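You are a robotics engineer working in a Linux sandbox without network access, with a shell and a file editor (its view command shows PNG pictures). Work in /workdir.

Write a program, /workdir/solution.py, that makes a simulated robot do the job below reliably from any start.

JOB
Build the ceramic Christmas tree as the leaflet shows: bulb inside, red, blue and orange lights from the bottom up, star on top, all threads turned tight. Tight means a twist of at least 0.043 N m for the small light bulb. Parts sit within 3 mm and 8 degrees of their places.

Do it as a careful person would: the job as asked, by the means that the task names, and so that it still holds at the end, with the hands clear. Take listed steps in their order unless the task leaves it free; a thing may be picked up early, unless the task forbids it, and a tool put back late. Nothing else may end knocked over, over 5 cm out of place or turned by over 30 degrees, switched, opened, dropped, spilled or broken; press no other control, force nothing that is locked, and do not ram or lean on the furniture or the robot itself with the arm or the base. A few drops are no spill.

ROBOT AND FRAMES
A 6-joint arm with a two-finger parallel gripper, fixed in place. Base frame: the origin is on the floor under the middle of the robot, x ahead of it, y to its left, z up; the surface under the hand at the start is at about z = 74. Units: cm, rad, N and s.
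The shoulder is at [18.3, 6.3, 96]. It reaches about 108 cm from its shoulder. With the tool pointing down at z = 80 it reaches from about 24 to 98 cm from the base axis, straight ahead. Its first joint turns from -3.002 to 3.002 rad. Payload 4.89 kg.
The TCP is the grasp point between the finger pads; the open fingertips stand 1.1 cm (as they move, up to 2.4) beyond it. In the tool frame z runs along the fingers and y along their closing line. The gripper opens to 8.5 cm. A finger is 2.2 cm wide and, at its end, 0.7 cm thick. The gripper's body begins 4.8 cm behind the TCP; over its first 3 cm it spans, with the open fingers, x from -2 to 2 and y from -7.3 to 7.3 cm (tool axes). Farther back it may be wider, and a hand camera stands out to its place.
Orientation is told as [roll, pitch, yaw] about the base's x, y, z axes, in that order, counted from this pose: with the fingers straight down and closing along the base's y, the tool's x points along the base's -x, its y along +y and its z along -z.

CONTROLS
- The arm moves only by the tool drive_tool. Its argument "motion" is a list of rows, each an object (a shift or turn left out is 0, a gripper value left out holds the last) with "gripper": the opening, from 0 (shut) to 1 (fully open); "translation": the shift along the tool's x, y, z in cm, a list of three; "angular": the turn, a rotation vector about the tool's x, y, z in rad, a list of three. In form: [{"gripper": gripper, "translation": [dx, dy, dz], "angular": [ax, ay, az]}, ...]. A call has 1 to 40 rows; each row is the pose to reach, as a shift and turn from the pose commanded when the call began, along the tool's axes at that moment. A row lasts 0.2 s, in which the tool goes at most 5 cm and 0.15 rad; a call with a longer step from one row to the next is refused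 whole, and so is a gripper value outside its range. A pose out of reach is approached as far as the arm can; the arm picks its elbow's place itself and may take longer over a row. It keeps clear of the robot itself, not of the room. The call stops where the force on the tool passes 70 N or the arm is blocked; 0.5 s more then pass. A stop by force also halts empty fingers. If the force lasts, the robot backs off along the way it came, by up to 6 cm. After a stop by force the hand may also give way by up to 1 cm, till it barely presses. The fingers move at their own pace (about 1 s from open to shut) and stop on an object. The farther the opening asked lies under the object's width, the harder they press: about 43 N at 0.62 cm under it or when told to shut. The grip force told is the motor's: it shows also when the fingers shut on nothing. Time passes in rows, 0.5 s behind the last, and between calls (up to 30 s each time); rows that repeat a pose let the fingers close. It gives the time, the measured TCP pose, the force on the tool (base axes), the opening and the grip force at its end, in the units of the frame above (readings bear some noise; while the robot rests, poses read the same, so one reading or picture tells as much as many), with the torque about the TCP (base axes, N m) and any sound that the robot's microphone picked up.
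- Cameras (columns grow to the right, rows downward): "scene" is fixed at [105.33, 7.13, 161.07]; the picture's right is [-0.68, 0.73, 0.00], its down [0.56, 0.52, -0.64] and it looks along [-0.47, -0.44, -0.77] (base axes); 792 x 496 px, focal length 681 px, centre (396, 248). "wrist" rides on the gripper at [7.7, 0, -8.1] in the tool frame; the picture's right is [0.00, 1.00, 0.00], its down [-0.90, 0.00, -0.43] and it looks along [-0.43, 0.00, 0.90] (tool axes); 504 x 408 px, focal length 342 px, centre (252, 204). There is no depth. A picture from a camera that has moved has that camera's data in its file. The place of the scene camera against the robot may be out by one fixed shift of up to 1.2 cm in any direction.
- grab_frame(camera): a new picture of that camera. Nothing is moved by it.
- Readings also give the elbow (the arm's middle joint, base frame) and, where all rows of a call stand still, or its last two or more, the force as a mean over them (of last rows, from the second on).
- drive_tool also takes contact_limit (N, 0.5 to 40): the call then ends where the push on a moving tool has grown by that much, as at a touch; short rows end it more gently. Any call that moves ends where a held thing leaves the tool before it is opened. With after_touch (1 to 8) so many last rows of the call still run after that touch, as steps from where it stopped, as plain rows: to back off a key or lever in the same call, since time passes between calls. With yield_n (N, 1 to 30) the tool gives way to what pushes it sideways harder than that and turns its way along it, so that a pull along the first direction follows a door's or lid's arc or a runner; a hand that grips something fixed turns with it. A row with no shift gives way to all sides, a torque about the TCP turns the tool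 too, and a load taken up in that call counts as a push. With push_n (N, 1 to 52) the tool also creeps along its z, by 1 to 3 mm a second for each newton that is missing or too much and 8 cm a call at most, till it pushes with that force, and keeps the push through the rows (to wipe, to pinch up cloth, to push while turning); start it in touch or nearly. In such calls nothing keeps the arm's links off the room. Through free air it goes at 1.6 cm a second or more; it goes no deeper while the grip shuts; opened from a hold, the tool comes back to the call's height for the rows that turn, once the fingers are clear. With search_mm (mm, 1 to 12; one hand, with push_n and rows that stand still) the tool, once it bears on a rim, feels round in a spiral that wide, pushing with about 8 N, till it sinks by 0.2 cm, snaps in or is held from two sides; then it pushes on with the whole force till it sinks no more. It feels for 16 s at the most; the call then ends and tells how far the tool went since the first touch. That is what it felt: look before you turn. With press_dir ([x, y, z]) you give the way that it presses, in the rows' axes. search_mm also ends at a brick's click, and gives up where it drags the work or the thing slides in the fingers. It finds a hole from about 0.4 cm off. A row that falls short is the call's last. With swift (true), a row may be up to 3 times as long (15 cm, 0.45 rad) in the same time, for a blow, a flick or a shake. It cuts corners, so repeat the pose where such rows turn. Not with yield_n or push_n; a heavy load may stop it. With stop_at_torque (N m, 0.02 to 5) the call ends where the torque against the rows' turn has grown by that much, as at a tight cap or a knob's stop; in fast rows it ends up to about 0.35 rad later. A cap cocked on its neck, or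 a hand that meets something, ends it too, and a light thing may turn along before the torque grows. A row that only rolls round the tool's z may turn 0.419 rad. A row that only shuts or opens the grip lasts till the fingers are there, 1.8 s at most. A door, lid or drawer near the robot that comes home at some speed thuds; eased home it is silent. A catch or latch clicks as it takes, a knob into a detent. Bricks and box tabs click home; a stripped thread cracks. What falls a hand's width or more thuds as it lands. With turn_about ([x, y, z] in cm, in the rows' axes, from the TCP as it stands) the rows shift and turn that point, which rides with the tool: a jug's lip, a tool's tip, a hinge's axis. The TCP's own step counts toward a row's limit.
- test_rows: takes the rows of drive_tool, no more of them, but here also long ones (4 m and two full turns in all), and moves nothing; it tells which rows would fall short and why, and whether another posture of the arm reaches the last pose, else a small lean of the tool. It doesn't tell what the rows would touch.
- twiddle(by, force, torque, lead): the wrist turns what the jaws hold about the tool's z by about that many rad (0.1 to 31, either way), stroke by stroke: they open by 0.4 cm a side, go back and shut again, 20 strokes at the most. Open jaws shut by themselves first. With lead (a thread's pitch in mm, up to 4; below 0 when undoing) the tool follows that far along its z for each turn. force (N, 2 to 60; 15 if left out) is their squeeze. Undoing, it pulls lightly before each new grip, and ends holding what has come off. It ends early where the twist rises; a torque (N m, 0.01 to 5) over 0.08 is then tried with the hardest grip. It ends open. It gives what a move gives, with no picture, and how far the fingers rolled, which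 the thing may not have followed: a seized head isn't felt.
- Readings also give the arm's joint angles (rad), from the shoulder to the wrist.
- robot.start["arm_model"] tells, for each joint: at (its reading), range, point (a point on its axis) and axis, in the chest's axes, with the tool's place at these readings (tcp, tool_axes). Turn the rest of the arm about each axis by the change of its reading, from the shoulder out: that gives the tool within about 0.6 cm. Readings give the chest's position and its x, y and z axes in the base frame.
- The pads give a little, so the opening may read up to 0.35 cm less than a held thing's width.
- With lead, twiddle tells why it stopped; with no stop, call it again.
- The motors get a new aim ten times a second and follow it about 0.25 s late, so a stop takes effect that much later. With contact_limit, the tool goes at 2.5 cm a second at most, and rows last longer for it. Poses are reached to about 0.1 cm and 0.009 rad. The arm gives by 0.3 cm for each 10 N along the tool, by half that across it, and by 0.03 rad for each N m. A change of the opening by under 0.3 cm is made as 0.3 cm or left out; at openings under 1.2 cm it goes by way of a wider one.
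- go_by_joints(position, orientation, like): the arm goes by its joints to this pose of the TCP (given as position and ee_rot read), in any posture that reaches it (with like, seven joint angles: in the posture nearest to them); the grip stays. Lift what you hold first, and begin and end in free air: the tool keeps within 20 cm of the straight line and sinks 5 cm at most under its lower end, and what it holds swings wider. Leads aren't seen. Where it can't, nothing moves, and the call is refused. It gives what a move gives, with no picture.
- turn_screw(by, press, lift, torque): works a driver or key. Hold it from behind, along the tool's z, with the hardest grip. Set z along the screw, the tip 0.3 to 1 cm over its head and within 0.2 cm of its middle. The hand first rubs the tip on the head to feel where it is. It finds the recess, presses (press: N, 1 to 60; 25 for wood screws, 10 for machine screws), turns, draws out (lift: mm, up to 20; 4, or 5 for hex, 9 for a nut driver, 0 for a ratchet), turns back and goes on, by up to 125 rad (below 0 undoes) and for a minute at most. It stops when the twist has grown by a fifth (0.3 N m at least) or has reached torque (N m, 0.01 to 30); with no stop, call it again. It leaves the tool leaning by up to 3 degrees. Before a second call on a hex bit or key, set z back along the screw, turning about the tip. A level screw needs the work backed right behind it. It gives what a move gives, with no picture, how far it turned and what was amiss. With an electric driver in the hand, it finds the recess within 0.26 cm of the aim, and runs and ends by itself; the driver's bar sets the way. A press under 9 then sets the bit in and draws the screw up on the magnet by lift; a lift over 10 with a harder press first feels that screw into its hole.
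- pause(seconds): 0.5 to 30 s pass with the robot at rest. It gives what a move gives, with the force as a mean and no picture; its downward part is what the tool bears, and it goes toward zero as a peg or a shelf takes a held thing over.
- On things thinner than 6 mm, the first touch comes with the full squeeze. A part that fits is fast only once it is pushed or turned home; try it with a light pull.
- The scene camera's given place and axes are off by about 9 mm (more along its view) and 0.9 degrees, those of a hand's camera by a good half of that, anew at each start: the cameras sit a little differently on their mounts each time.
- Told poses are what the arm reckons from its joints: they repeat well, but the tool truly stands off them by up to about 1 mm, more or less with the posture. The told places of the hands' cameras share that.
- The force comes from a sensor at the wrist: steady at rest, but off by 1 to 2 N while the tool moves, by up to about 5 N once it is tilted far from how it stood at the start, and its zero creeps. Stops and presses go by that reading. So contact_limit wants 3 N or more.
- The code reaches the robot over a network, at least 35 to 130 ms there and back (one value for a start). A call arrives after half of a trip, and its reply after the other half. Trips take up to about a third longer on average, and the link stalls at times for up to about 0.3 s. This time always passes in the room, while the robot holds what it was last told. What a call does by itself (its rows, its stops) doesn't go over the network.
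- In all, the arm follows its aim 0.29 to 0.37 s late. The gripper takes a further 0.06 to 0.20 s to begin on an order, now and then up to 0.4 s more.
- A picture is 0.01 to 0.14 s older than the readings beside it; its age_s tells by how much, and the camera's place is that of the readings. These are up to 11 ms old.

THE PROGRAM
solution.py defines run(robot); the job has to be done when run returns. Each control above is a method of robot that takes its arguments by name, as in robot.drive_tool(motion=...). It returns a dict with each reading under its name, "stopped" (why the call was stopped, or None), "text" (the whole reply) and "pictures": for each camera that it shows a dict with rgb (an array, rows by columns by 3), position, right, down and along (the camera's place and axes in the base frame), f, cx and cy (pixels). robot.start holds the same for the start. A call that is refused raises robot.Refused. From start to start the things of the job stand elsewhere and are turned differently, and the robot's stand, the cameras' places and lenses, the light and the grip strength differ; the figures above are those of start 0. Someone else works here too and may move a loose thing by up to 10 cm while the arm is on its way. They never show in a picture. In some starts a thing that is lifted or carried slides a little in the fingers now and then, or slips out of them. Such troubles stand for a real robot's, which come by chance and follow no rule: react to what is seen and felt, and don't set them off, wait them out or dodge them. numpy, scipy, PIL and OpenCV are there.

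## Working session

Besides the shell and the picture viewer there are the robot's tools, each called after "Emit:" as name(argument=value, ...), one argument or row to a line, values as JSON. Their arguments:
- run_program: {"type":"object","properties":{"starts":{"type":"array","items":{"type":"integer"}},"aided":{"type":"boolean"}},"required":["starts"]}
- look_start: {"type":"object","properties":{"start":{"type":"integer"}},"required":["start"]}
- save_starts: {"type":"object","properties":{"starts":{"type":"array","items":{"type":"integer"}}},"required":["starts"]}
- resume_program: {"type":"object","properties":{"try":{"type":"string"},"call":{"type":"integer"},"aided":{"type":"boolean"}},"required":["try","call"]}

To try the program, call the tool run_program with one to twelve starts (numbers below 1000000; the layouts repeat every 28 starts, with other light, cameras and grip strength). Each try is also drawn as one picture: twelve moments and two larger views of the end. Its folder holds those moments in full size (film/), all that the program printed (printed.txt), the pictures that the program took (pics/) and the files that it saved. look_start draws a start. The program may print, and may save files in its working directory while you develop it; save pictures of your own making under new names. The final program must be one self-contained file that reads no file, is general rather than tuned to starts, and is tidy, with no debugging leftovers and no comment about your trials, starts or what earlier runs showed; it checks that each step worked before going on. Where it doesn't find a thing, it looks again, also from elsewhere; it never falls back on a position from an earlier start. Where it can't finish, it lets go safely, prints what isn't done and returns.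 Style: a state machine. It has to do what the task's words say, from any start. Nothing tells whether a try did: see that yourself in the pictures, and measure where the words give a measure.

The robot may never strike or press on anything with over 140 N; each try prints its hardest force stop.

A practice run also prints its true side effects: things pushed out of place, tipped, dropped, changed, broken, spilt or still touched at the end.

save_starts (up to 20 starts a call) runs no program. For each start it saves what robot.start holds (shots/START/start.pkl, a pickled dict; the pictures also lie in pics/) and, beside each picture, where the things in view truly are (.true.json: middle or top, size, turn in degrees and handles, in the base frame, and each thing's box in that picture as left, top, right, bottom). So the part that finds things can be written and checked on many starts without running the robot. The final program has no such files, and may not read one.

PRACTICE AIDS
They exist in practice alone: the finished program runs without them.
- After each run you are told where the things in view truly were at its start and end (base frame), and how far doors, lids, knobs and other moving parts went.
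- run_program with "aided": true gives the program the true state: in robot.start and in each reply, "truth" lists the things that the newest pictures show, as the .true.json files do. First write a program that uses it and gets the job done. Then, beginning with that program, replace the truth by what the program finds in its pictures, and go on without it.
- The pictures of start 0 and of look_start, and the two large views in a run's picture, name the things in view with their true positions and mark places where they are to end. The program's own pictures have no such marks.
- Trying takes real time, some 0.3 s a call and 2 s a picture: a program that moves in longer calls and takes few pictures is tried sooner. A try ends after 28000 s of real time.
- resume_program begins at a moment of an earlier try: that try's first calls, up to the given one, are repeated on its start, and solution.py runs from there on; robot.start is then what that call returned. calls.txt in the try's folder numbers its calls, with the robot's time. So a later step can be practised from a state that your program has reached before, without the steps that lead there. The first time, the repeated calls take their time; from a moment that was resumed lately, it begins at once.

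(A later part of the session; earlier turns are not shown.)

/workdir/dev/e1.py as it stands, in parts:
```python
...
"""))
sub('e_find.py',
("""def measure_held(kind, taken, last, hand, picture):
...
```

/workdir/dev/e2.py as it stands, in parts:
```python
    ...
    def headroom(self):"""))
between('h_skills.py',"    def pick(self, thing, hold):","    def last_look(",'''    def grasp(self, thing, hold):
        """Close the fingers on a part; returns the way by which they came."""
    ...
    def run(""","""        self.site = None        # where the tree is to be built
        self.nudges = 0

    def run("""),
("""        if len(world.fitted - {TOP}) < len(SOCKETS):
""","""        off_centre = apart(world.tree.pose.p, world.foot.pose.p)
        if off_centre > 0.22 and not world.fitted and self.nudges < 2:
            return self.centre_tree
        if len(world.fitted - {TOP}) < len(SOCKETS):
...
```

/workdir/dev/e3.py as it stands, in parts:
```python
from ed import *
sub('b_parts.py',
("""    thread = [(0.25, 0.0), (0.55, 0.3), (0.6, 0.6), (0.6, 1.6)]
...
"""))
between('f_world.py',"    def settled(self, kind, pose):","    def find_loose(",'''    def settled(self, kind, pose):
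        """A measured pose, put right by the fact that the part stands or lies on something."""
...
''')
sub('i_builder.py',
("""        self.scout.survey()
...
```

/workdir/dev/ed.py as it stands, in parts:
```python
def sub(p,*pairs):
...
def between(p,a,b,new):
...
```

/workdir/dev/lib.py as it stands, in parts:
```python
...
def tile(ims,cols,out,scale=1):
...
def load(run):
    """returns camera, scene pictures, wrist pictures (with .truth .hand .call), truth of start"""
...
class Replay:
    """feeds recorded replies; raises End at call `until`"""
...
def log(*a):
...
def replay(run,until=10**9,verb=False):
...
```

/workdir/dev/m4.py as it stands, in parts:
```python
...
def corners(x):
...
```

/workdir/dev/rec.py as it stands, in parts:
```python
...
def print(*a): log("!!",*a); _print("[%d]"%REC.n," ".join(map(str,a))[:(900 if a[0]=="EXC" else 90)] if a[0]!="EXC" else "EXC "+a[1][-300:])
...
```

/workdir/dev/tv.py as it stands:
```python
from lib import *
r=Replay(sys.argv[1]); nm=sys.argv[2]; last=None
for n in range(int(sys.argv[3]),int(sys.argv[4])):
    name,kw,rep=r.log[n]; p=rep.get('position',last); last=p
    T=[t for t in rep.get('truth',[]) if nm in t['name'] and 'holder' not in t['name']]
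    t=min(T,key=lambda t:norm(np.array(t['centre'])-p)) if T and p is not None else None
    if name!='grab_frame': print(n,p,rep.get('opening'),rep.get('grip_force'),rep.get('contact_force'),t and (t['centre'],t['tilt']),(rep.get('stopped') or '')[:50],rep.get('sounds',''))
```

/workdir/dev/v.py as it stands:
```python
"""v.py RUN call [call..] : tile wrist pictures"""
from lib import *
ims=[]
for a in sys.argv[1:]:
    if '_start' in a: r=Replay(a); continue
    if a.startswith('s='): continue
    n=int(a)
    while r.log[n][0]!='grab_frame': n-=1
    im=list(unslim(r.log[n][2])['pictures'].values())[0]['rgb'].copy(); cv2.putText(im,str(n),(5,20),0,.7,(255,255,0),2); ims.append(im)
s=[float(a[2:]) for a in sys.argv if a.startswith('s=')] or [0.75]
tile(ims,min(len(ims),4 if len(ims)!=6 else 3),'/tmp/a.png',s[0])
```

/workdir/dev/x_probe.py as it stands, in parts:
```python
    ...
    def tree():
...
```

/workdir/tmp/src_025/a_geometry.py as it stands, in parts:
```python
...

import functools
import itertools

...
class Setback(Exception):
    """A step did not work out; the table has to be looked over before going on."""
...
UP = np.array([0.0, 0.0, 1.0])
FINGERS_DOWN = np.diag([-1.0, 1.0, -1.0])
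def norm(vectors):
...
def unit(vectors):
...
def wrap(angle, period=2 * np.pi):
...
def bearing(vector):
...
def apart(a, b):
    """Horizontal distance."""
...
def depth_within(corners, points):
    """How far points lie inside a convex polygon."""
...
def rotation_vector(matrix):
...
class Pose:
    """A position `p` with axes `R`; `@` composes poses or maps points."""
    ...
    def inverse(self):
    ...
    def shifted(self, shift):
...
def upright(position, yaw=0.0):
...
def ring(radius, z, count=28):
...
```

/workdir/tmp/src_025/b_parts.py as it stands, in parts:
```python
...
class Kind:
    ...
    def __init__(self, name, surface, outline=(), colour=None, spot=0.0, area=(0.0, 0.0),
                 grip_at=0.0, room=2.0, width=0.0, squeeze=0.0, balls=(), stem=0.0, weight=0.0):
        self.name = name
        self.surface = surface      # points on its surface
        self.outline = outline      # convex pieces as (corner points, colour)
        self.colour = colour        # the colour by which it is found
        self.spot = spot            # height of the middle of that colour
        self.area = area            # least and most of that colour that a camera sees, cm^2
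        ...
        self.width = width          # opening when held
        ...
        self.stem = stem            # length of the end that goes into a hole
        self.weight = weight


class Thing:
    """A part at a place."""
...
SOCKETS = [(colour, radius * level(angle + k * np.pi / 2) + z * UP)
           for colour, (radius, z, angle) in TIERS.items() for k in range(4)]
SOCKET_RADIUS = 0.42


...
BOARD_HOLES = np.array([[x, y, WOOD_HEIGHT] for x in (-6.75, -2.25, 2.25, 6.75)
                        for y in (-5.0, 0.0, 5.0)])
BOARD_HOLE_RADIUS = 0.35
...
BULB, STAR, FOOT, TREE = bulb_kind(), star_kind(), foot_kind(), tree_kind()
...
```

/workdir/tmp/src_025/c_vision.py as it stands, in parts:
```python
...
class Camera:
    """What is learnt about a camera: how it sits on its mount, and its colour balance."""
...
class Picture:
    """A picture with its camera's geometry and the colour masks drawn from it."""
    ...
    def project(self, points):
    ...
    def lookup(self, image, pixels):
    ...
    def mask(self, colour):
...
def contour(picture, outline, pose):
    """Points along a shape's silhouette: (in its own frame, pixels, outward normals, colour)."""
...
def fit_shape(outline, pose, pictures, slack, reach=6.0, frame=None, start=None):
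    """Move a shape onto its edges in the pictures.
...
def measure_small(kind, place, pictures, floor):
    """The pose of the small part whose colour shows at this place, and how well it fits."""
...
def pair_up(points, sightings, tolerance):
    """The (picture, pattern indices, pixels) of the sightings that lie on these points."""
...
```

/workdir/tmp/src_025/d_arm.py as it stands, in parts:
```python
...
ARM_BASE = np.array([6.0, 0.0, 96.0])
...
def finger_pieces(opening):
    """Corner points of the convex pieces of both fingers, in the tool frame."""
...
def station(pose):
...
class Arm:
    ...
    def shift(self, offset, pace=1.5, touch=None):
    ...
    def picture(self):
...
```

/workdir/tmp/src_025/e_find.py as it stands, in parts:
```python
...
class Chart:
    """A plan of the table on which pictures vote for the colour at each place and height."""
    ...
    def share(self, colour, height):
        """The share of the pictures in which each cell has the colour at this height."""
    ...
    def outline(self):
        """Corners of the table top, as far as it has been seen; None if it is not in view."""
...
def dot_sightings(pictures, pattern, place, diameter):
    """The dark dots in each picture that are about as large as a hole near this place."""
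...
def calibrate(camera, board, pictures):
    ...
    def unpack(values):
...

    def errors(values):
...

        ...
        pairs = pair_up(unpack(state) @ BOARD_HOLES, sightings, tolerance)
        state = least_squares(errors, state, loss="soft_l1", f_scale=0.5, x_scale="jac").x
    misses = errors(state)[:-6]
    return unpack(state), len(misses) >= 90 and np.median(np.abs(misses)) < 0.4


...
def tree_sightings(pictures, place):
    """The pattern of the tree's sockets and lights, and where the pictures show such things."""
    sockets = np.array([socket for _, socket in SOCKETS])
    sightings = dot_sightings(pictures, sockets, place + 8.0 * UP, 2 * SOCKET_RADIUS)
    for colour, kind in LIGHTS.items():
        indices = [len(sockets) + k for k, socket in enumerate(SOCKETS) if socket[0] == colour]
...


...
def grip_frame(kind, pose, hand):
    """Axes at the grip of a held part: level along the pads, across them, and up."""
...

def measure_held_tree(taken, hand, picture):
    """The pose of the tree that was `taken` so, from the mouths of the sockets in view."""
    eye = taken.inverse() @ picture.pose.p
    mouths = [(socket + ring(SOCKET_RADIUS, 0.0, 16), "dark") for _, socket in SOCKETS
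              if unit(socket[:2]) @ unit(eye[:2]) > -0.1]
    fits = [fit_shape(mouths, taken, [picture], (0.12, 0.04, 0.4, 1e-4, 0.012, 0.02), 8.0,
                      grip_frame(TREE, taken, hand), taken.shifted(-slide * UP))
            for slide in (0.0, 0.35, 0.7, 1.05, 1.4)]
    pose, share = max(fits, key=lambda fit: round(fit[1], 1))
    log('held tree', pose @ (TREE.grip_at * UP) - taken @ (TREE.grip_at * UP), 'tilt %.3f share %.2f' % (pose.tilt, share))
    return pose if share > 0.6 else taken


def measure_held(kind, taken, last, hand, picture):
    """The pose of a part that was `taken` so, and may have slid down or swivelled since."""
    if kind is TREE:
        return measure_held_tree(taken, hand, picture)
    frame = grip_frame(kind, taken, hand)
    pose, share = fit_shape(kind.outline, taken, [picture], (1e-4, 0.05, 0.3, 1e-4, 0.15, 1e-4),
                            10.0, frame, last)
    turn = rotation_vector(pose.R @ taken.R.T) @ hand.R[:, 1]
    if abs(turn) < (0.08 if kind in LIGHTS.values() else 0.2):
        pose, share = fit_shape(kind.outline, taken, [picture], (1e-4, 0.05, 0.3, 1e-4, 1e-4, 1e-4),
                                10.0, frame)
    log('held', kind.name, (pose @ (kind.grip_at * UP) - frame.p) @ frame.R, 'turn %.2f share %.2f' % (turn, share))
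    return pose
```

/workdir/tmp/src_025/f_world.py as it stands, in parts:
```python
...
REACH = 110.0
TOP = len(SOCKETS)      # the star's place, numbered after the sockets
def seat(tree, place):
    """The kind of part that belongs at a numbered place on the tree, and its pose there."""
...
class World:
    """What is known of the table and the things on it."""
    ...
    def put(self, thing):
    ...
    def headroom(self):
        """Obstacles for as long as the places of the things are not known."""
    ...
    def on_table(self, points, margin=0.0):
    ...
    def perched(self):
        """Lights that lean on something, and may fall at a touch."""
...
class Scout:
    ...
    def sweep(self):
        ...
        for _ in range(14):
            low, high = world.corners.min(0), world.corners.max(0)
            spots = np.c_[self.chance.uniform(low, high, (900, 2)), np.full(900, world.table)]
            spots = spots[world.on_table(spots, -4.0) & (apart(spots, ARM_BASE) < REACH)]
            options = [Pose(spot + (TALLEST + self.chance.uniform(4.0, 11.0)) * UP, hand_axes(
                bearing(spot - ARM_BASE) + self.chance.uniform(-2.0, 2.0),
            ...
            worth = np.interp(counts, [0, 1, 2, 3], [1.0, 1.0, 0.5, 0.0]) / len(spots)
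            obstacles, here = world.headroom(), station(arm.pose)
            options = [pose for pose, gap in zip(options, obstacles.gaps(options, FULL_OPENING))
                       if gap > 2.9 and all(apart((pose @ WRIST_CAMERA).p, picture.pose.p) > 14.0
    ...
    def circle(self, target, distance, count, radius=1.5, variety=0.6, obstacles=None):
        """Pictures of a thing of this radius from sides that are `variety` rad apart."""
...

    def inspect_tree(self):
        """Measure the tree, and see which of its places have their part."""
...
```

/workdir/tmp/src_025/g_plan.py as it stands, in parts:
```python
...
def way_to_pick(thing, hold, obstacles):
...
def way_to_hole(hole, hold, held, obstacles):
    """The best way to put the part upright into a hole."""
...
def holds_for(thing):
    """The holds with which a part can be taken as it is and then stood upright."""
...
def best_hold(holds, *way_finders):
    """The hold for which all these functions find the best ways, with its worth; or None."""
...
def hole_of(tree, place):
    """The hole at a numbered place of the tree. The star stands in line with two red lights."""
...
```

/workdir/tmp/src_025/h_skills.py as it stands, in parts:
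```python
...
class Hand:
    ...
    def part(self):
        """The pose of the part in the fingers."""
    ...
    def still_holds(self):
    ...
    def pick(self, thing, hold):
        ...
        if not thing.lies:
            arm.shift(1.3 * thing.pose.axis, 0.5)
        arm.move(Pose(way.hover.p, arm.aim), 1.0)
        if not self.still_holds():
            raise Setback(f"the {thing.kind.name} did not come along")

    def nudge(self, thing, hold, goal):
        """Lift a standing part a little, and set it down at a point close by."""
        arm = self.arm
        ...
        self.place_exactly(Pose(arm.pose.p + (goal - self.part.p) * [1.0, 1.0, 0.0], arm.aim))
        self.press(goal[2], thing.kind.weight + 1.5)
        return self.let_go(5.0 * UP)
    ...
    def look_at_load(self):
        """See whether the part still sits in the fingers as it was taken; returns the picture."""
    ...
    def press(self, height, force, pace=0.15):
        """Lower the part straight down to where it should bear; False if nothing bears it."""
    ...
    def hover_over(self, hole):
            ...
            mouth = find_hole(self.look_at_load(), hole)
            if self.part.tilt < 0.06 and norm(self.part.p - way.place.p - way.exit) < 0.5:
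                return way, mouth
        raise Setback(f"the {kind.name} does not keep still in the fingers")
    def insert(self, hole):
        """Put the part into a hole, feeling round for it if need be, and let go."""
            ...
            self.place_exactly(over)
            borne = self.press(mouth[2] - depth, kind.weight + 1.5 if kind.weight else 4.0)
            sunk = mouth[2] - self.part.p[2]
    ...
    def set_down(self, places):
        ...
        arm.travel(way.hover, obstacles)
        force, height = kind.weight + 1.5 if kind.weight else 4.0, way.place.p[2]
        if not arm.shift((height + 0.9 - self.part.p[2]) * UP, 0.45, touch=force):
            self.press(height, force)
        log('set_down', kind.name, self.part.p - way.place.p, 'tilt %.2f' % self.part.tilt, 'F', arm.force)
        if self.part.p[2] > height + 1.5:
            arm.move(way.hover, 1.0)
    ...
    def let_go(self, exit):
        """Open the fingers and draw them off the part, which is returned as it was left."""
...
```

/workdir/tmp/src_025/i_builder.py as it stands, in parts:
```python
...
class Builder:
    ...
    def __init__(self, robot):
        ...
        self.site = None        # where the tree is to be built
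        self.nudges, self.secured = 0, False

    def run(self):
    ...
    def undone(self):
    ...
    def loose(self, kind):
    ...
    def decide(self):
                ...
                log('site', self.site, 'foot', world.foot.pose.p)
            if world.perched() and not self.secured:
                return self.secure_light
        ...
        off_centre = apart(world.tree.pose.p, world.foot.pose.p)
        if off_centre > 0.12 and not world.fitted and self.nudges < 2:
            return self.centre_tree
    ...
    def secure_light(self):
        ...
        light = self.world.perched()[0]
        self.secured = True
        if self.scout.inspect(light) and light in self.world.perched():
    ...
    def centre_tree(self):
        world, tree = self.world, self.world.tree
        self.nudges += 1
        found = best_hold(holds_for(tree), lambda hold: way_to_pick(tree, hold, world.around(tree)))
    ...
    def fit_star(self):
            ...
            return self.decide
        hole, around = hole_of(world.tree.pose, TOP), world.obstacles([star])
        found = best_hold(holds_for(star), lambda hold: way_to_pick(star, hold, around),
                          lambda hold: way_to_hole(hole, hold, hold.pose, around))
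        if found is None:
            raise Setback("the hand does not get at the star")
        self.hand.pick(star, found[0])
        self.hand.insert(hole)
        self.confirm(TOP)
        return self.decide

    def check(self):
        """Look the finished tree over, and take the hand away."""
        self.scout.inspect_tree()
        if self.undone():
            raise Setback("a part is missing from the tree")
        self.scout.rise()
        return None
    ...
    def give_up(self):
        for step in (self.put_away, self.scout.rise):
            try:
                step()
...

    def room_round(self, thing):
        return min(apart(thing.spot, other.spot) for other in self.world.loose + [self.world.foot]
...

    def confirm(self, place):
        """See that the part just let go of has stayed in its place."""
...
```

```bash
cd /workdir/dev && grep -h "held tree" ../runs/025_start*/log.txt | cut -c1-80 | head -30 | column -c 200; grep -v "STATE decide" ../runs/025_start16/log.txt | cut -c1-110 | head -30; python v.py 025_start27 178 s=1; cp /tmp/a.png /tmp/b.png; python v.py 025_start16 57 61 s=1;  python - <<'E'
import cv2,numpy as np
a,b=cv2.imread('/tmp/a.png'),cv2.imread('/tmp/b.png'); cv2.imwrite('/tmp/a.png',np.hstack([b[:,:504],a]))
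E
```

```text
[0] STATE survey
[37] site [ 71.25 -41.    74.29] foot [ 67.29 -58.07  74.37]
[37] STATE make_room
[51] held red light [0.   0.12 0.12] turn -0.06 share 0.50
[53] insert red light lean 0.25 miss [0. 0.] sunk 1.06/0.95 now [ 0.03 -0.05] tilt 0.00 F [ 1.4 -0.3  0.8]
[56] STATE make_room
[61] !! make_room: the red light is not where it was
[61] STATE recover
[61] STATE survey
[85] site [ 71.25 -41.    74.29] foot [ 67.31 -58.08  74.39]
[85] STATE make_room
[100] held red light [0.   0.11 0.12] turn -0.02 share 0.56
[103] insert red light lean 0.4 miss [0. 0.] sunk 1.18/1.11 now [ 0.02 -0.  ] tilt 0.00 F [1.7 0.2 0.9]
[106] STATE make_room
[126] held blue light [0.   0.1  0.11] turn -0.00 share 0.69
[131] insert blue light lean 0.6 miss [0. 0.] sunk 1.18/1.10 now [-0.03  0.01] tilt 0.00 F [ 1.8 -0.1  0.5]
[134] STATE move_foot
[146] set_down foot [-0.    0.03  0.11] tilt 0.00 F [ 1.4  1.1 -4.2]
[155] STATE insert_bulb
[155] !! insert_bulb: the bulb is not to be seen
[155] STATE recover
[155] STATE survey
[174] STATE secure_light
[179] !! secure_light: the blue light is not where it was
[179] STATE recover
[179] STATE survey
[203] STATE insert_bulb
[203] !! insert_bulb: no place to look from
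[204] !! Not done: bulb screwed tight, tree on its foot, red light (place 1), red light (place 2), red light (bash: column: command not found
```

View /tmp/a.png

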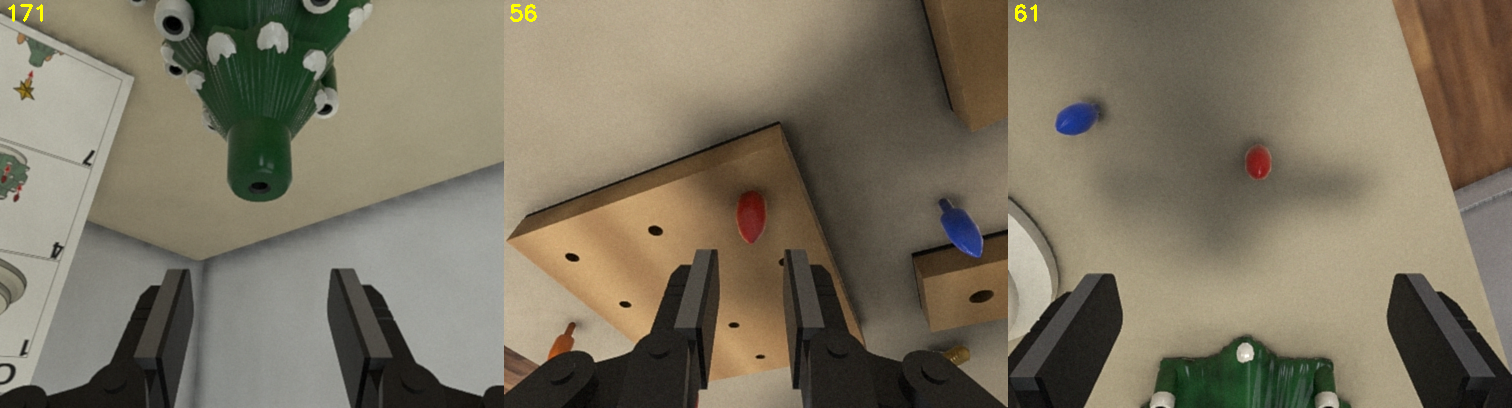

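```bash
cd /workdir/dev && grep -h "held tree" ../runs/025_start27/log.txt | cut -c1-80; cat > q25.py <<'E'
from lib import *
import lib
old=calibrate
def cal(camera,board,pictures):
    pose,ok=old(camera,board,pictures)
    s=dot_sightings(pictures,BOARD_HOLES,pose.p,2*BOARD_HOLE_RADIUS); pairs=pair_up(pose@BOARD_HOLES,s,0.3)
    print('guess',board.p,'%.2f'%board.yaw,'->',pose.p,'%.2f'%pose.yaw,ok,'mount',camera.mount.p,rotation_vector(camera.mount.R)*57.3)
    for P,i,px in pairs: print('  eye',P.pose.p-pose.p,'axis',P.pose.axis,'right',P.pose.R[:,0],len(i),'rms %.2f'%np.sqrt(np.mean((P.project((pose@BOARD_HOLES)[i])-px)**2)))
    pickle.dump([(P.rgb,P.told.p,P.told.R,P.focal,P.centre,P.hidden) for P in pictures]+[(board.p,board.R,camera.gain)],open(f'/workdir/tmp/cal_{run}.pkl','wb'))
    raise End
lib.calibrate=cal
for run in sys.argv[1:]:
    replay(run)
E
python q25.py 025_start16
```

```text
[179] held tree [-0.27  0.08 -0.77] tilt 0.018 share 0.56
[187] held tree [-0.24  0.11 -0.82] tilt 0.009 share 0.58
[196] held tree [-0.21  0.09 -0.85] tilt 0.011 share 0.61
[198] held tree [-0.25  0.18 -0.38] tilt 0.008 share 0.50
[200] held tree [-0.21  0.09 -0.85] tilt 0.009 share 0.56
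[208] held tree [-0.24  0.11 -0.83] tilt 0.010 share 0.58
[217] held tree [-0.18  0.07 -0.86] tilt 0.007 share 0.59
[225] held tree [-0.16  0.07 -0.86] tilt 0.004 share 0.61
[227] held tree [-0.23  0.18 -0.43] tilt 0.010 share 0.47
[229] held tree [-0.19  0.08 -0.85] tilt 0.011 share 0.62
[231] held tree [-0.17  0.08 -0.82] tilt 0.004 share 0.54
guess [ 41.25 -48.5   74.  ] 0.00 -> [ 41.43 -48.53  74.29] -0.01 True mount [0.36 0.46 0.68] [ 0.22 -0.22  0.18]
  eye [18.2  14.33 22.05] axis [-0.64 -0.51 -0.57] right [ 0.62 -0.78 -0.  ] 12 rms 0.15
  eye [20.87  4.86 21.84] axis [-0.78 -0.19 -0.59] right [ 0.23 -0.97  0.  ] 12 rms 0.17
  eye [20.2  -0.54 23.58] axis [-0.76  0.01 -0.65] right [-0.02 -1.   -0.  ] 12 rms 0.13
  eye [18.65 -8.87 19.5 ] axis [-0.76  0.35 -0.55] right [-0.42 -0.91  0.  ] 12 rms 0.14
  eye [ 13.31 -15.5   20.38] axis [-0.54  0.6  -0.58] right [-0.74 -0.67 -0.  ] 12 rms 0.22
  eye [11.01 25.61 25.9 ] axis [-0.33 -0.76 -0.56] right [ 0.92 -0.4   0.  ] 10 rms 0.23
  eye [-1.13 28.65 23.32] axis [ 0.04 -0.86 -0.51] right [ 1.    0.04 -0.  ] 11 rms 0.28
```

```bash
cd /workdir/dev && cat > q26.py <<'E'
from lib import *
import lib
old=World.trace_table; ims=[]
def tt(s,pictures):
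    old(s,pictures); print(len(pictures),s.corners.round().astype(int).tolist(),'gain',pictures[-1].camera.gain)
    ch=Chart(pictures,s.table,ARM_BASE[:2]+1.25*REACH*np.array([[-0.5,-1.0],[1.0,1.0]]))
    sh=ch.share('table',0.0)[40:300,100:440]; ims.append(np.dstack([np.clip(sh*255,0,255).astype(np.uint8)]*3)[::-1])
    if len(pictures)==1:
        P=pictures[0]; im=P.rgb.copy(); im[P.mask('table')]//=np.array([2,1,2],np.uint8); cv2.imwrite('/tmp/b.png',im[:,:,::-1])
World.trace_table=tt
def cal(*a): raise End
lib.calibrate=cal
replay(sys.argv[1])
tile([ims[0],ims[2],ims[-1]],3,'/tmp/a.png')
a,b=cv2.imread('/tmp/a.png'),cv2.imread('/tmp/b.png'); o=np.zeros((a.shape[0]+b.shape[0],a.shape[1],3),np.uint8); o[:a.shape[0]]=a; o[a.shape[0]:,:b.shape[1]]=b; cv2.imwrite('/tmp/a.png',o)
E
python q26.py 025_start16
```

```text
1 [[129, -28], [24, -28], [6, -74], [7, -94], [127, -94], [129, -88]] gain [1.19 1.16 1.15]
2 [[129, -28], [24, -28], [7, -60], [7, -94], [21, -98], [127, -94], [129, -88]] gain [0.98 0.97 0.96]
3 [[129, -28], [24, -28], [7, -60], [7, -94], [25, -98], [127, -94], [129, -88]] gain [0.97 0.96 0.95]
4 [[129, -28], [24, -28], [7, -60], [7, -94], [25, -98], [113, -98], [127, -94], [129, -88]] gain [1.06 1.05 1.04]
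5 [[129, -28], [24, -28], [7, -60], [7, -94], [25, -98], [106, -101], [127, -94], [129, -88]] gain [1.02 1.01 1.01]
6 [[129, -28], [24, -28], [7, -60], [7, -94], [25, -98], [106, -101], [127, -94], [129, -88]] gain [1.02 1.01 1.  ]
```

View /tmp/a.png

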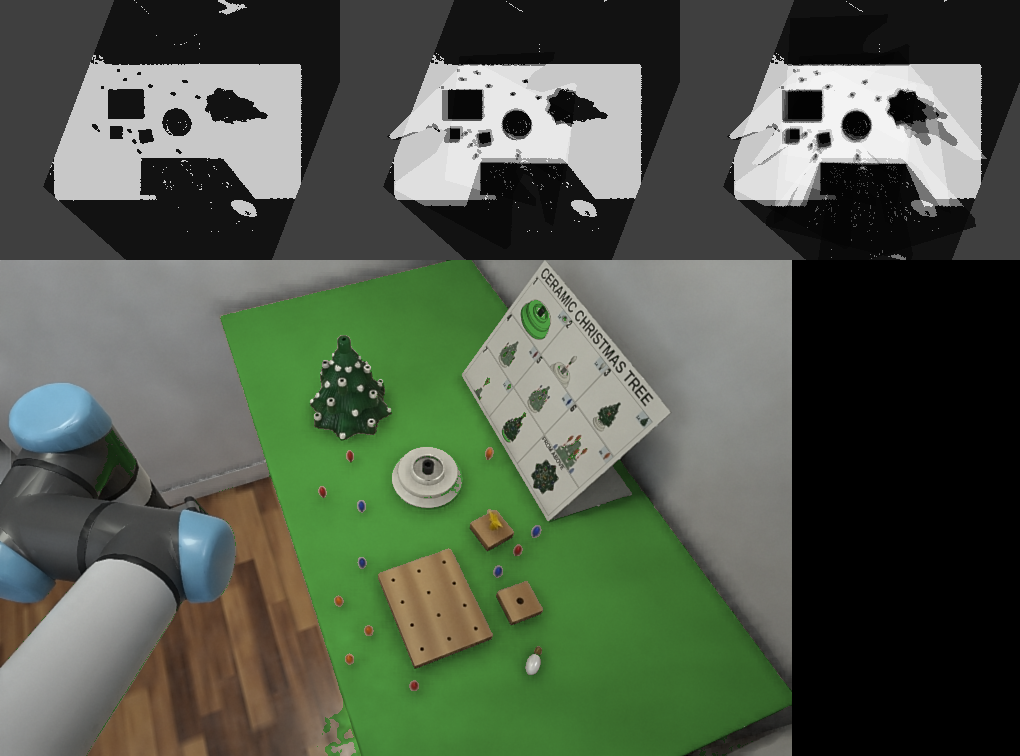

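```bash
cd /workdir/dev && cat > q27.py <<'E'
from lib import *
import lib
old=measure_held_tree
def mh(taken,hand,P):
    pickle.dump((taken.p,taken.R,hand.p,hand.R,P.rgb,P.told.p,P.told.R,P.focal,P.centre,P.hidden,P.camera.mount.p,P.camera.mount.R,P.camera.gain),open('/workdir/tmp/ht27.pkl','wb'))
    im=P.rgb.copy()
    eye = taken.inverse() @ P.pose.p
    mouths = [(socket + ring(SOCKET_RADIUS, 0.0, 16), "dark") for _, socket in SOCKETS if unit(socket[:2]) @ unit(eye[:2]) > -0.1]
    for pose,col in ((taken,(255,0,0)),(taken.shifted(-1.5*UP),(255,0,255))):
        for _,px,_,_ in contour(P,mouths+TREE.outline[:1],pose):
            for u in px: cv2.circle(im,tuple(np.round(u).astype(int)),0,col,1)
    tile([im],1,'/tmp/a.png',1.5)
    for slide in (0.0, 0.35, 0.7, 1.05, 1.4,1.75):
        p,s=fit_shape(mouths, taken, [P], (0.12, 0.04, 0.4, 1e-4, 0.012, 0.02), 8.0, grip_frame(TREE, taken, hand), taken.shifted(-slide * UP)); print(slide,p.p-taken.p,s)
    raise End
lib.measure_held_tree=mh
replay('025_start27')
E
python q27.py; python tv.py 025_start27 "ceramic tree" 170 186 | cut -c1-130
```

```text
0.0 [ 0.23 -0.24 -0.29] 0.16901408450704225
0.35 [ 0.08 -0.05 -0.7 ] 0.20588235294117646
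0.7 [-0.63  0.46 -0.37] 0.4827586206896552
1.05 [-0.63  0.46 -0.37] 0.4827586206896552
1.4 [-0.47  0.24 -0.76] 0.5614035087719298
1.75 [-0.11  0.08 -1.18] 0.07142857142857142
170 [87.27, -53.72, 99.56] 4.67 0.1 [-2.3, -0.3, 0.1] ([87.9, -54.3, 83.9], 0)  
172 [87.22, -53.8, 98.04] 4.67 0.1 [-1.4, -1.0, 0.4] ([87.9, -54.3, 83.9], 0)  
173 [87.27, -53.72, 98.07] 4.67 0.0 [-1.1, -0.4, 0.2] ([87.9, -54.3, 83.9], 0)  
174 [87.31, -53.76, 93.98] 4.67 0.0 [-1.5, 0.0, 0.6] ([87.9, -54.3, 83.9], 0)  
175 [87.32, -53.75, 94.0] 2.59 20.5 [-1.5, 0.2, 0.7] ([87.9, -54.3, 83.9], 0)  
176 [87.36, -53.78, 95.48] 2.59 20.5 [-0.6, -0.1, 2.3] ([87.9, -54.2, 83.9], 0)  
177 [87.23, -53.75, 99.18] 2.48 20.5 [-1.8, -0.1, -4.5] ([87.7, -54.3, 87.5], 1)  
178 [62.71, -50.56, 105.66] 2.48 20.7 [-1.5, -0.1, -4.4] ([63.2, -51.2, 94.0], 1)  
180 [62.69, -50.6, 99.37] 2.43 20.8 [-1.5, -0.5, -4.3] ([63.2, -51.1, 87.7], 1)  
181 [62.68, -50.6, 99.38] 2.43 20.3 [-1.3, 0.0, -4.4] ([63.2, -51.1, 87.7], 1)  
182 [62.64, -50.58, 99.26] 2.43 21.1 [-1.0, 0.2, -2.6] ([63.2, -51.1, 87.6], 0) stopped in row 5: the force on the tool changed by
183 [62.62, -50.59, 99.52] 2.43 20.5 [-1.6, 0.2, -4.0] ([63.2, -51.1, 87.8], 0)  
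184 [62.63, -50.59, 99.23] 2.43 21.3 [-1.6, -0.2, -2.4] ([63.2, -51.1, 87.5], 0) stopped in row 6: the force on the tool changed b
185 [62.73, -50.61, 105.61] 2.43 20.8 [-1.6, -0.5, -4.6] ([63.2, -51.1, 93.9], 0)  
```

View /tmp/a.png

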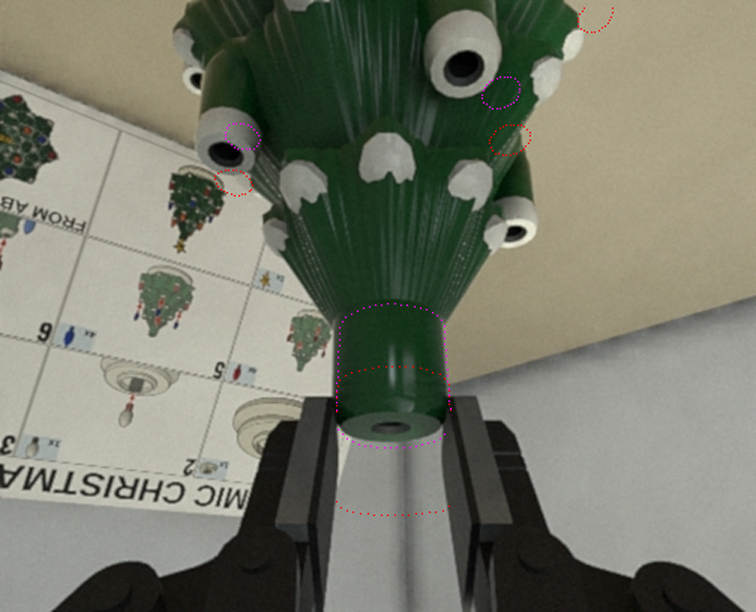

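```bash
cd /workdir/dev && cat > e4.py <<'E'
from ed import *
between('e_find.py',"def measure_held_tree(","def measure_held(",'''def measure_held_tree(taken, hand, picture):
    """The pose of the tree that was `taken` so, from its neck and the sockets in view."""
    def share(colour, radius):
        points = sockets[:, :, None] + ring(radius, 0.0, 8)
        return picture.lookup(picture.mask(colour), picture.project(points)).mean(2)

    guesses = [taken @ upright(-slide * UP, yaw) for slide in np.arange(-0.2, 2.4, 0.1)
               for yaw in np.arange(-0.75, 0.76, 0.025)]
    sockets = np.array([guess @ SOCKET_MOUTHS for guess in guesses])
    scores = share("dark", 0.25) * share("white", 0.6)
    best = np.argmax(scores.sum(1))
    outline = [(mouth + ring(SOCKET_RADIUS, 0.0, 16), "dark")
               for mouth in SOCKET_MOUTHS[scores[best] > 0.3]]
    if not outline:
        return taken
    pose, share_ = fit_shape(outline + TREE.outline[:1], taken, [picture], (0.08, 0.04, 1.0, 1e-4, 0.01, 0.5),
                     6.0, grip_frame(TREE, taken, hand), guesses[best])
    log('held tree', pose @ (TREE.grip_at * UP) - taken @ (TREE.grip_at * UP), 'tilt %.3f yaw %.2f n %d share %.2f' % (pose.tilt, wrap(pose.yaw - taken.yaw), len(outline), share_))
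    return pose


''')
sub('e_find.py',
("""    sockets = np.array([socket for _, socket in SOCKETS])
    sightings = dot_sightings(pictures, sockets, place + 8.0 * UP, 2 * SOCKET_RADIUS)
""","""    sockets = SOCKET_MOUTHS
    sightings = dot_sightings(pictures, sockets, place + 8.0 * UP, 2 * SOCKET_RADIUS)
"""),
("""        state = least_squares(errors, state, loss="soft_l1", f_scale=0.5, x_scale="jac").x
    misses = errors(state)[:-6]
    return unpack(state), len(misses) >= 90 and np.median(np.abs(misses)) < 0.4
""","""        fit = least_squares(errors, state, loss="soft_l1", f_scale=0.5, x_scale="jac")
        state = fit.x
    misses = errors(state)[:-6]
    doubt = 0.2 * np.sqrt(np.diag(np.linalg.pinv(fit.jac.T @ fit.jac))[:3]).max()
    log('calibrated', len(misses), 'median %.2f doubt %.3f' % (np.median(np.abs(misses)), doubt), state[:3], board.p[2] + state[8])
    return unpack(state), len(misses) >= 90 and np.median(np.abs(misses)) < 0.4 and doubt < 0.06
"""))
sub('b_parts.py',("SOCKET_RADIUS = 0.42\n","SOCKET_MOUTHS = np.array([mouth for _, mouth in SOCKETS])\nSOCKET_RADIUS = 0.42\n"))
E
python e4.py; cat > q22.py <<'E'
from lib import *
data=pickle.load(open('/workdir/tmp/heldtree.pkl','rb'))
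for run,n,d,mp,mR,gain,hp,hR,op,pp,pR,tr,lean in data:
    if run=='022_start13' and 140<n<230: continue
    cam=Camera(); cam.mount=Pose(mp,mR); cam.gain=gain
    hand=Pose(hp,hR); raw=dict(d['raw']); raw['rgb']=d['rgb']
    P=Picture(raw,cam,[hand@p for p in finger_pieces(op)])
    t=time.time(); pose=measure_held_tree(Pose(pp,pR),hand,P); print(run,n,lean,pose@(9.95*UP)-tr,'%.1f s'%(time.time()-t))
tp,tR,hp,hR,rgb,p,R,f,c,hid,mp,mR,g=pickle.load(open('/workdir/tmp/ht27.pkl','rb'))
cam=Camera(); cam.mount=Pose(mp,mR); cam.gain=g
P=Picture(dict(rgb=rgb,position=p,right=R[:,0],down=R[:,1],along=R[:,2],f=f,cx=c[0]+.5,cy=c[1]+.5),cam); P.hidden=hid
print(measure_held_tree(Pose(tp,tR),Pose(hp,hR),P)@(9.95*UP)-[63.2,-51.2,94.0])
E
python q22.py; sed -i "s/^    for P,i,px in pairs/    if 0:\n     for P,i,px in pairs/; s/^def cal(camera,board,pictures):/def cal(camera,board,pictures):\n    VERB[0]=True/" q25.py; for r in 025_start16 025_start18 025_start13 025_start24; do python q25.py $r & done; wait; nproc
```

```text
   log: held tree [-0.05 -0.11 -0.03] tilt 0.005 yaw -0.00 n 4 share 0.83
022_start1 257 0.8 [-0.06 -0.07  0.12] 0.1 s
   log: held tree [ 0.03 -0.04  0.  ] tilt 0.011 yaw 0.00 n 2 share 0.78
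022_start6 146 0.95 [0.02 0.06 0.03] 0.1 s
   log: held tree [ 0.01 -0.01  0.05] tilt 0.004 yaw 0.00 n 4 share 0.76
022_start10 195 0.6 [-0.07  0.03  0.01] 0.1 s
   log: held tree [-0.09  0.04 -0.62] tilt 0.002 yaw -0.01 n 4 share 0.80
022_start13 129 0.6 [-0.09 -0.05 -0.07] 0.1 s
   log: held tree [-0.11  0.04 -0.64] tilt 0.005 yaw -0.01 n 4 share 0.79
022_start13 137 0.6 [-0.03 -0.05 -0.03] 0.1 s
   log: held tree [ 0.01 -0.03  0.05] tilt 0.002 yaw 0.00 n 4 share 0.75
022_start13 296 0.6 [-0.05 -0.06 -0.01] 0.1 s
   log: held tree [-0.01 -0.1   0.04] tilt 0.007 yaw 0.00 n 5 share 0.76
022_start14 147 0.6 [-0.08 -0.09 -0.06] 0.1 s
   log: held tree [-0.1  -0.02 -1.64] tilt 0.008 yaw 0.21 n 3 share 0.69
[-0.08  0.2  -0.08]
   log: calibrated 162 median 0.13 doubt 0.056 [0.36 0.46 0.68] 74.29316062894532
guess [ 41.25 -48.5   74.  ] 0.00 -> [ 41.43 -48.53  74.29] -0.01 True mount [0.36 0.46 0.68] [ 0.22 -0.22  0.18]
   log: calibrated 168 median 0.13 doubt 0.026 [-0.34  0.22 -0.29] 73.99095203424501
guess [ 41.75 -48.5   74.  ] 0.00 -> [ 41.54 -48.48  73.99] 0.00 True mount [-0.34  0.22 -0.29] [0.24 0.23 0.18]
   log: calibrated 168 median 0.08 doubt 0.021 [0.31 0.01 0.61] 73.94706887028768
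guess [ 31.25 -48.5   74.  ] 0.00 -> [ 31.47 -48.5   73.95] 0.00 True mount [0.31 0.01 0.61] [-0.22 -0.36 -0.01]
   log: calibrated 168 median 0.11 doubt 0.017 [-0.09  0.04  0.55] 73.95376797802903
guess [ 31.75 -53.    74.  ] 0.00 -> [ 31.47 -53.49  73.95] -0.00 True mount [-0.09  0.04  0.55] [ 0.01 -0.31  0.01]
2
```

```bash
cd /workdir/dev && cat > q28.py <<'E'
from lib import *
for d in sorted(glob.glob('/workdir/runs/02[245]*')):
    r=Replay(d.split('/')[-1]); out=[]; last=None; tree=None
    for n,(name,kw,rep) in enumerate(r.log):
        if 'position' in rep: pose=Pose(rep['position'],Rotation.from_euler('xyz',rep['ee_rot']).as_matrix()@FINGERS_DOWN); op=rep['opening']; gf=rep['grip_force']
        for t in rep.get('truth') or []:
            if t['name']=='ceramic tree': tree=t
            if t['name']=='tree star' and 'position' in rep and norm(np.array(t['centre'])-pose.p)<6:
                key=[k for k in t if 'turn' in k or 'yaw' in k][0]
                rel=round(np.degrees(wrap(np.radians(t[key])-bearing(pose.R[:,1])+np.pi/2,np.pi)))
                s=(rel,t['tilt'],gf>3)
                if last is None or abs(s[0]-last[0])>1 or abs(s[1]-last[1])>1 or s[2]!=last[2]: out.append(f"[{n}]{'G' if s[2] else ''} rel{rel} t{s[1]} z{t['centre'][2]}"); last=s
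                fin=t[key]
    if out: print(d[-11:],*out[:9],'| off %d'%((fin-tree[key]+45)%90-45))
E
python q28.py
```

```text
/022_start1 [555] rel-1 t0 z78.1 [557]G rel-1 t0 z78.2 [564] rel-2 t0 z99.6 | off -1
022_start10 [501] rel0 t0 z78.1 [504]G rel0 t0 z78.2 [511] rel1 t0 z99.6 | off 0
022_start13 [586] rel0 t0 z78.1 [588]G rel0 t0 z78.2 [596] rel-1 t0 z99.6 | off 0
022_start14 [432] rel-14 t0 z78.1 [433]G rel-14 t0 z78.1 [459] rel1 t0 z78.1 [461]G rel1 t0 z78.2 [468] rel1 t0 z99.6 | off 0
/022_start6 [363] rel22 t0 z78.1 [364]G rel22 t0 z78.1 [434] rel0 t0 z78.1 [436]G rel0 t0 z78.2 [443] rel0 t0 z99.6 | off -1
024_start20 [518] rel0 t0 z78.1 [520]G rel0 t0 z78.2 [527] rel1 t0 z99.6 | off 0
025_start13 [419] rel0 t0 z78.1 [421]G rel0 t0 z78.2 [428] rel0 t0 z99.6 | off 0
025_start15 [454] rel0 t0 z78.1 [456]G rel0 t0 z78.2 [463] rel0 t0 z99.6 | off 0
025_start18 [464] rel0 t0 z78.1 [466]G rel0 t1 z78.2 [469]G rel14 t1 z103.4 [473] rel14 t0 z99.6 | off 14
025_start19 [439] rel0 t0 z78.1 [441]G rel0 t0 z78.2 [448] rel0 t0 z99.6 | off 0
025_start21 [413] rel0 t0 z78.1 [415]G rel1 t0 z78.2 [418]G rel10 t0 z103.2 [423] rel10 t0 z99.6 | off 10
025_start22 [450] rel0 t0 z78.1 [452]G rel0 t0 z78.2 [463] rel0 t0 z99.6 | off 0
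025_start24 [421] rel0 t0 z78.1 [423]G rel0 t0 z78.2 [430] rel0 t0 z99.6 | off 0
025_start26 [493] rel0 t0 z78.1 [495]G rel0 t0 z78.2 [502] rel0 t0 z99.6 | off 1
```

```bash
cd /workdir/dev && cat > e5.py <<'E'
from ed import *
sub('e_find.py',("doubt < 0.06","doubt < 0.04"),
("""    pose, share = fit_shape(kind.outline, taken, [picture], (1e-4, 0.05, 0.3, 1e-4, 0.15, 1e-4),
                            10.0, frame, last)
""","""    spin = 0.25 if kind is STAR else 1e-4
    pose, share = fit_shape(kind.outline, taken, [picture], (1e-4, 0.05, 0.3, 1e-4, 0.15, spin),
                            10.0, frame, last)
"""),
("""        pose, share = fit_shape(kind.outline, taken, [picture], (1e-4, 0.05, 0.3, 1e-4, 1e-4, 1e-4),
                                10.0, frame)
""","""        pose, share = fit_shape(kind.outline, taken, [picture], (1e-4, 0.05, 0.3, 1e-4, 1e-4, spin),
                                10.0, frame, pose)
"""),
("""'turn %.2f share %.2f' % (turn, share))""","""'turn %.2f spin %.2f share %.2f' % (turn, rotation_vector(pose.R @ taken.R.T)[2], share))"""))
sub('f_world.py',
("""            low, high = world.corners.min(0), world.corners.max(0)
            spots = np.c_[self.chance.uniform(low, high, (900, 2)), np.full(900, world.table)]
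            spots = spots[world.on_table(spots, -4.0) & (apart(spots, ARM_BASE) < REACH)]
""","""            whole = cv2.boxPoints(cv2.minAreaRect(np.float32(world.corners))).astype(float)
            spots = np.c_[self.chance.uniform(whole.min(0), whole.max(0), (900, 2)),
                          np.full(900, world.table)]
            spots = spots[(depth_within(whole, spots) > 0.0) & (apart(spots, ARM_BASE) < REACH)]
"""),
("""            obstacles, here = world.headroom(), station(arm.pose)
""","""            worth[~world.on_table(spots, -3.0)] *= 5.0      # corners that have not been traced
            obstacles, here = world.headroom(), station(arm.pose)
"""),
("""    def inspect_tree(self):""","""    def inspect_star(self):
        \"\"\"Measure the star on the top of the tree.\"\"\"
        place = seat(self.world.tree.pose, TOP)
        pose, share = measure_small(STAR, place.spot, self.circle(place.spot, 17.0, 2, 4.0, 0.7),
                                    place.pose.p[2])
        if share < 0.5:
            raise Setback("the star is not on the tree")
        return Thing(STAR, pose)

    def inspect_tree(self):"""))
sub('h_skills.py',
("""            arm.shift(1.3 * thing.pose.axis, 0.5)
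""","""            arm.shift(1.3 * thing.pose.axis, 0.5)
        if thing.kind is TREE:
            self.look_at_load()
            if self.part.p[2] < thing.pose.p[2] + 0.7:
                self.world.put(self.put_back())
                raise Setback("the tree slides in the fingers")
"""),
("""    def nudge(self, thing, hold, goal):""","""    def put_back(self):
        \"\"\"Lower the part till something bears it, and let go.\"\"\"
        self.press(self.world.table, self.arm.load.kind.firm, again=False)
        return self.let_go(5.0 * UP)

    def nudge(self, thing, hold, goal):"""),
("""thing.kind.weight + 1.5)""","""thing.kind.firm)"""),
("""kind.weight + 1.5 if kind.weight else 4.0)""","""kind.firm)"""),
("""        force, height = kind.weight + 1.5 if kind.weight else 4.0, way.place.p[2]
        if not arm.shift((height + 0.9 - self.part.p[2]) * UP, 0.45, touch=force):
            self.press(height, force)
""","""        height = way.place.p[2]
        if not arm.shift((height + 0.9 - self.part.p[2]) * UP, 0.45, touch=kind.firm):
            self.press(height, kind.firm)
"""),
("""height + 1.5:""","""height + (2.5 if kind is TREE else 1.5):"""),
("""            if self.part.tilt < 0.06 and norm(self.part.p - way.place.p - way.exit) < 0.5:
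""","""            askew = norm(rotation_vector(self.part.R @ way.place.R.T)[:3 if kind is STAR else 2])
            if askew < 0.06 and norm(self.part.p - way.place.p - way.exit) < 0.5:
"""))
sub('h_skills.py',("""        self.press(self.world.table, self.arm.load.kind.firm, again=False)
""","""        self.arm.shift((self.world.table - 0.6 - self.part.p[2]) * UP, 0.2, touch=self.arm.load.kind.firm)
"""))
sub('b_parts.py',("""        self.weight = weight
""","""        self.weight = weight
        self.firm = max(weight + 1.5, 4.0)      # the push with which it is set down
"""))
sub('i_builder.py',
("""        hole, around = hole_of(world.tree.pose, TOP), world.obstacles([star])
        found = best_hold(holds_for(star), lambda hold: way_to_pick(star, hold, around),
                          lambda hold: way_to_hole(hole, hold, hold.pose, around))
        if found is None:
            raise Setback("the hand does not get at the star")
        self.hand.pick(star, found[0])
        self.hand.insert(hole)
        self.confirm(TOP)
        return self.decide

    def check(self):
        \"\"\"Look the finished tree over, and take the hand away.\"\"\"
        self.scout.inspect_tree()
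        if self.undone():
            raise Setback("a part is missing from the tree")
""","""        self.set_on_top(star)
        return self.decide

    def check(self):
        \"\"\"Look the finished tree over, and take the hand away.\"\"\"
        world = self.world
        self.scout.inspect_tree()
        if self.undone():
            raise Setback("a part is missing from the tree")
        star, place = self.scout.inspect_star(), seat(world.tree.pose, TOP)
        askew = max(abs(wrap(star.pose.yaw - place.pose.yaw, np.pi / 2)), star.pose.tilt - 0.05)
        log('star', star.spot - place.spot, 'askew %.3f tilt %.3f' % (askew, star.pose.tilt))
        if (askew > 0.09 or norm(star.spot - place.spot) > 0.35) and self.corrections["star"] < 2:
            self.corrections["star"] += 1
            world.fitted.discard(TOP)
            world.loose.append(star)
            self.set_on_top(star)
            return self.decide
"""),
("""    def confirm(self, place):""","""    def set_on_top(self, star):
        hole, around = hole_of(self.world.tree.pose, TOP), self.world.obstacles([star])
        found = best_hold(holds_for(star), lambda hold: way_to_pick(star, hold, around),
                          lambda hold: way_to_hole(hole, hold, hold.pose, around))
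        if found is None:
            raise Setback("the hand does not get at the star")
        self.hand.pick(star, found[0])
        self.hand.insert(hole)
        self.confirm(TOP)

    def confirm(self, place):"""),
("""        self.nudges, self.secured = 0, False
""","""        self.corrections = collections.Counter()
"""),
("world.perched() and not self.secured:",'world.perched() and not self.corrections["light"]:'),
("self.secured = True",'self.corrections["light"] += 1'),
("self.nudges < 2",'self.corrections["tree"] < 2'),
("self.nudges += 1",'self.corrections["tree"] += 1'),
("off_centre > 0.12","off_centre > 0.2"),
("""        for step in (self.put_away, self.scout.rise):
""","""        for step in (self.put_away, self.let_go, self.scout.rise):
"""),
("""    def room_round(self, thing):""","""    def let_go(self):
        if self.hand.still_holds():
            self.hand.put_back()

    def room_round(self, thing):"""))
sub('a_geometry.py',("import functools\n","import collections\nimport functools\n"))
E
python e5.py; sed -n 1,32p ../src/a_geometry.py; cd ..; sed -i 's/askew > 0.09 or/askew > 0.001 or/' src/i_builder.py; python dev/build.py dev/rec.py; sed -i 's/askew > 0.001 or/askew > 0.09 or/' src/i_builder.py
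```

```text
"""Builds the ceramic Christmas tree: bulb, tree, red, blue and orange lights, star.

The hand camera is calibrated on the holes of the peg board. Every part is found by colour,
then measured by fitting its known shape to the edges in the pictures. Grasps and paths are
checked against a model of the arm and of all that stands on the table. `Builder` is the state
machine. Units are cm, rad and N, in the base frame unless said otherwise.
"""

import collections
import functools
import itertools

import cv2
import numpy as np
from scipy.optimize import least_squares
from scipy.sparse.csgraph import dijkstra
from scipy.spatial import ConvexHull, cKDTree
from scipy.spatial.transform import Rotation


class Setback(Exception):
    """A step did not work out; the table has to be looked over before going on."""


# ---------------------------------------------------------------------------------------------
# Geometry
# ---------------------------------------------------------------------------------------------

UP = np.array([0.0, 0.0, 1.0])
FINGERS_DOWN = np.diag([-1.0, 1.0, -1.0])


2469 lines
```

Emit:
run_program(
  starts=[16],
  aided=true,
)

```text
start 16: the program ran to its end; ended at 1160 s after 518 calls; force stops 0; side effects: none; picture: runs/026_start16/film.png
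truly, at the start (base frame, cm): ceramic tree foot middle [67.3, -58.2, 76.8], turned -144.0 degrees; ceramic tree middle [91.3, -49.8, 83.9], turned -75.0 degrees; red peg light middle [71.0, -37.2, 75.9], turned -41.0 degrees; red peg light middle [29.6, -40.0, 75.9], turned -62.0 degrees; red peg light middle [45.5, -67.3, 75.9], turned 5.0 degrees; red peg light middle [77.4, -45.1, 75.9], turned 26.0 degrees; blue peg light middle [47.9, -72.5, 75.9], turned -62.0 degrees; blue peg light middle [53.5, -39.4, 75.9], turned 25.0 degrees; blue peg light middle [65.1, -43.3, 75.9], turned -174.0 degrees; blue peg light middle [43.0, -62.0, 75.9], turned -150.0 degrees; orange peg light middle [37.5, -31.6, 75.9], turned -9.0 degrees; orange peg light middle [47.9, -33.1, 75.9], turned -3.0 degrees; orange peg light middle [67.7, -72.3, 75.9], turned 169.0 degrees; orange peg light middle [41.0, -36.2, 75.9], turned -53.0 degrees; tree star middle [51.6, -65.0, 78.1], turned -170.0 degrees; small light bulb middle [26.4, -60.6, 75.1], turned -48.0 degrees
truly, at the end (base frame, cm): ceramic tree foot middle [61.7, -55.0, 76.8], turned -149.0 degrees; ceramic tree middle [61.7, -55.1, 87.5], turned -120.0 degrees; red peg light middle [57.6, -62.4, 81.9], turned 64.0 degrees; red peg light middle [68.9, -59.2, 81.9], turned 161.0 degrees; red peg light middle [54.4, -51.0, 81.9], turned 20.0 degrees; red peg light middle [65.8, -47.9, 81.9], turned -48.0 degrees; blue peg light middle [62.5, -48.8, 86.9], turned -92.0 degrees; blue peg light middle [60.9, -61.4, 86.9], turned 164.0 degrees; blue peg light middle [55.4, -54.3, 86.9], turned -138.0 degrees; blue peg light middle [67.9, -55.9, 86.9], turned 90.0 degrees; orange peg light middle [57.4, -56.3, 91.5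], turned 74.0 degrees; orange peg light middle [62.9, -59.4, 91.5], turned 158.0 degrees; orange peg light middle [60.6, -50.9, 91.5], turned 116.0 degrees; orange peg light middle [65.9, -54.0, 91.5], turned -160.0 degrees; tree star middle [61.7, -55.2, 99.6], turned 152.0 degrees; star holder middle [51.6, -65.0, 75.0], turned -170.0 degrees
[518] The tree is built.
cpu 70 calls 518
```

```bash
cd /workdir; grep -E "calib|star|tree|!!" runs/026_start16/log.txt | cut -c1-140
```

```text
[45] calibrated 168 median 0.13 doubt 0.021 [0.19 0.09 0.88] 73.97255933164766
[135] STATE place_tree
[147] held tree [ 0.05 -0.    0.02] tilt 0.001 yaw 0.00 n 4 share 0.77
[150] held tree [-0.   -0.04  0.03] tilt 0.001 yaw 0.00 n 4 share 0.75
[153] insert tree lean 0.6 miss [0. 0.] sunk 1.05/1.15 now [ 0.03 -0.08] tilt 0.00 F [-1.5  2.3 -0.3]
[165] tree on foot [-0.01 -0.08  3.58] tilt 0.002
[414] STATE fit_star
[438] held star [0.   0.05 0.18] turn -0.02 spin -0.01 share 0.62
[440] insert star lean 0.0 miss [0. 0.] sunk 1.22/1.25 now [0.05 0.04] tilt 0.00 F [ 0.6 -0.5  0.9]
[456] star [-0.03 -0.07 -0.12] askew 0.005 tilt 0.012
[466] held star [0.   0.03 0.19] turn -0.02 spin 0.00 share 0.51
[468] insert star lean 0.0 miss [0. 0.] sunk 1.18/1.24 now [0.01 0.  ] tilt 0.00 F [ 0.9 -0.3  1.1]
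[485] star [ 0.   -0.08 -0.09] askew 0.017 tilt 0.004
[498] held star [0.   0.06 0.21] turn -0.03 spin 0.00 share 0.59
[500] insert star lean 0.0 miss [0. 0.] sunk 1.16/1.25 now [-0.01  0.  ] tilt 0.00 F [0.3 0.  1. ]
[517] star [-0.   -0.07 -0.09] askew 0.025 tilt 0.018
[518] !! The tree is built.
```

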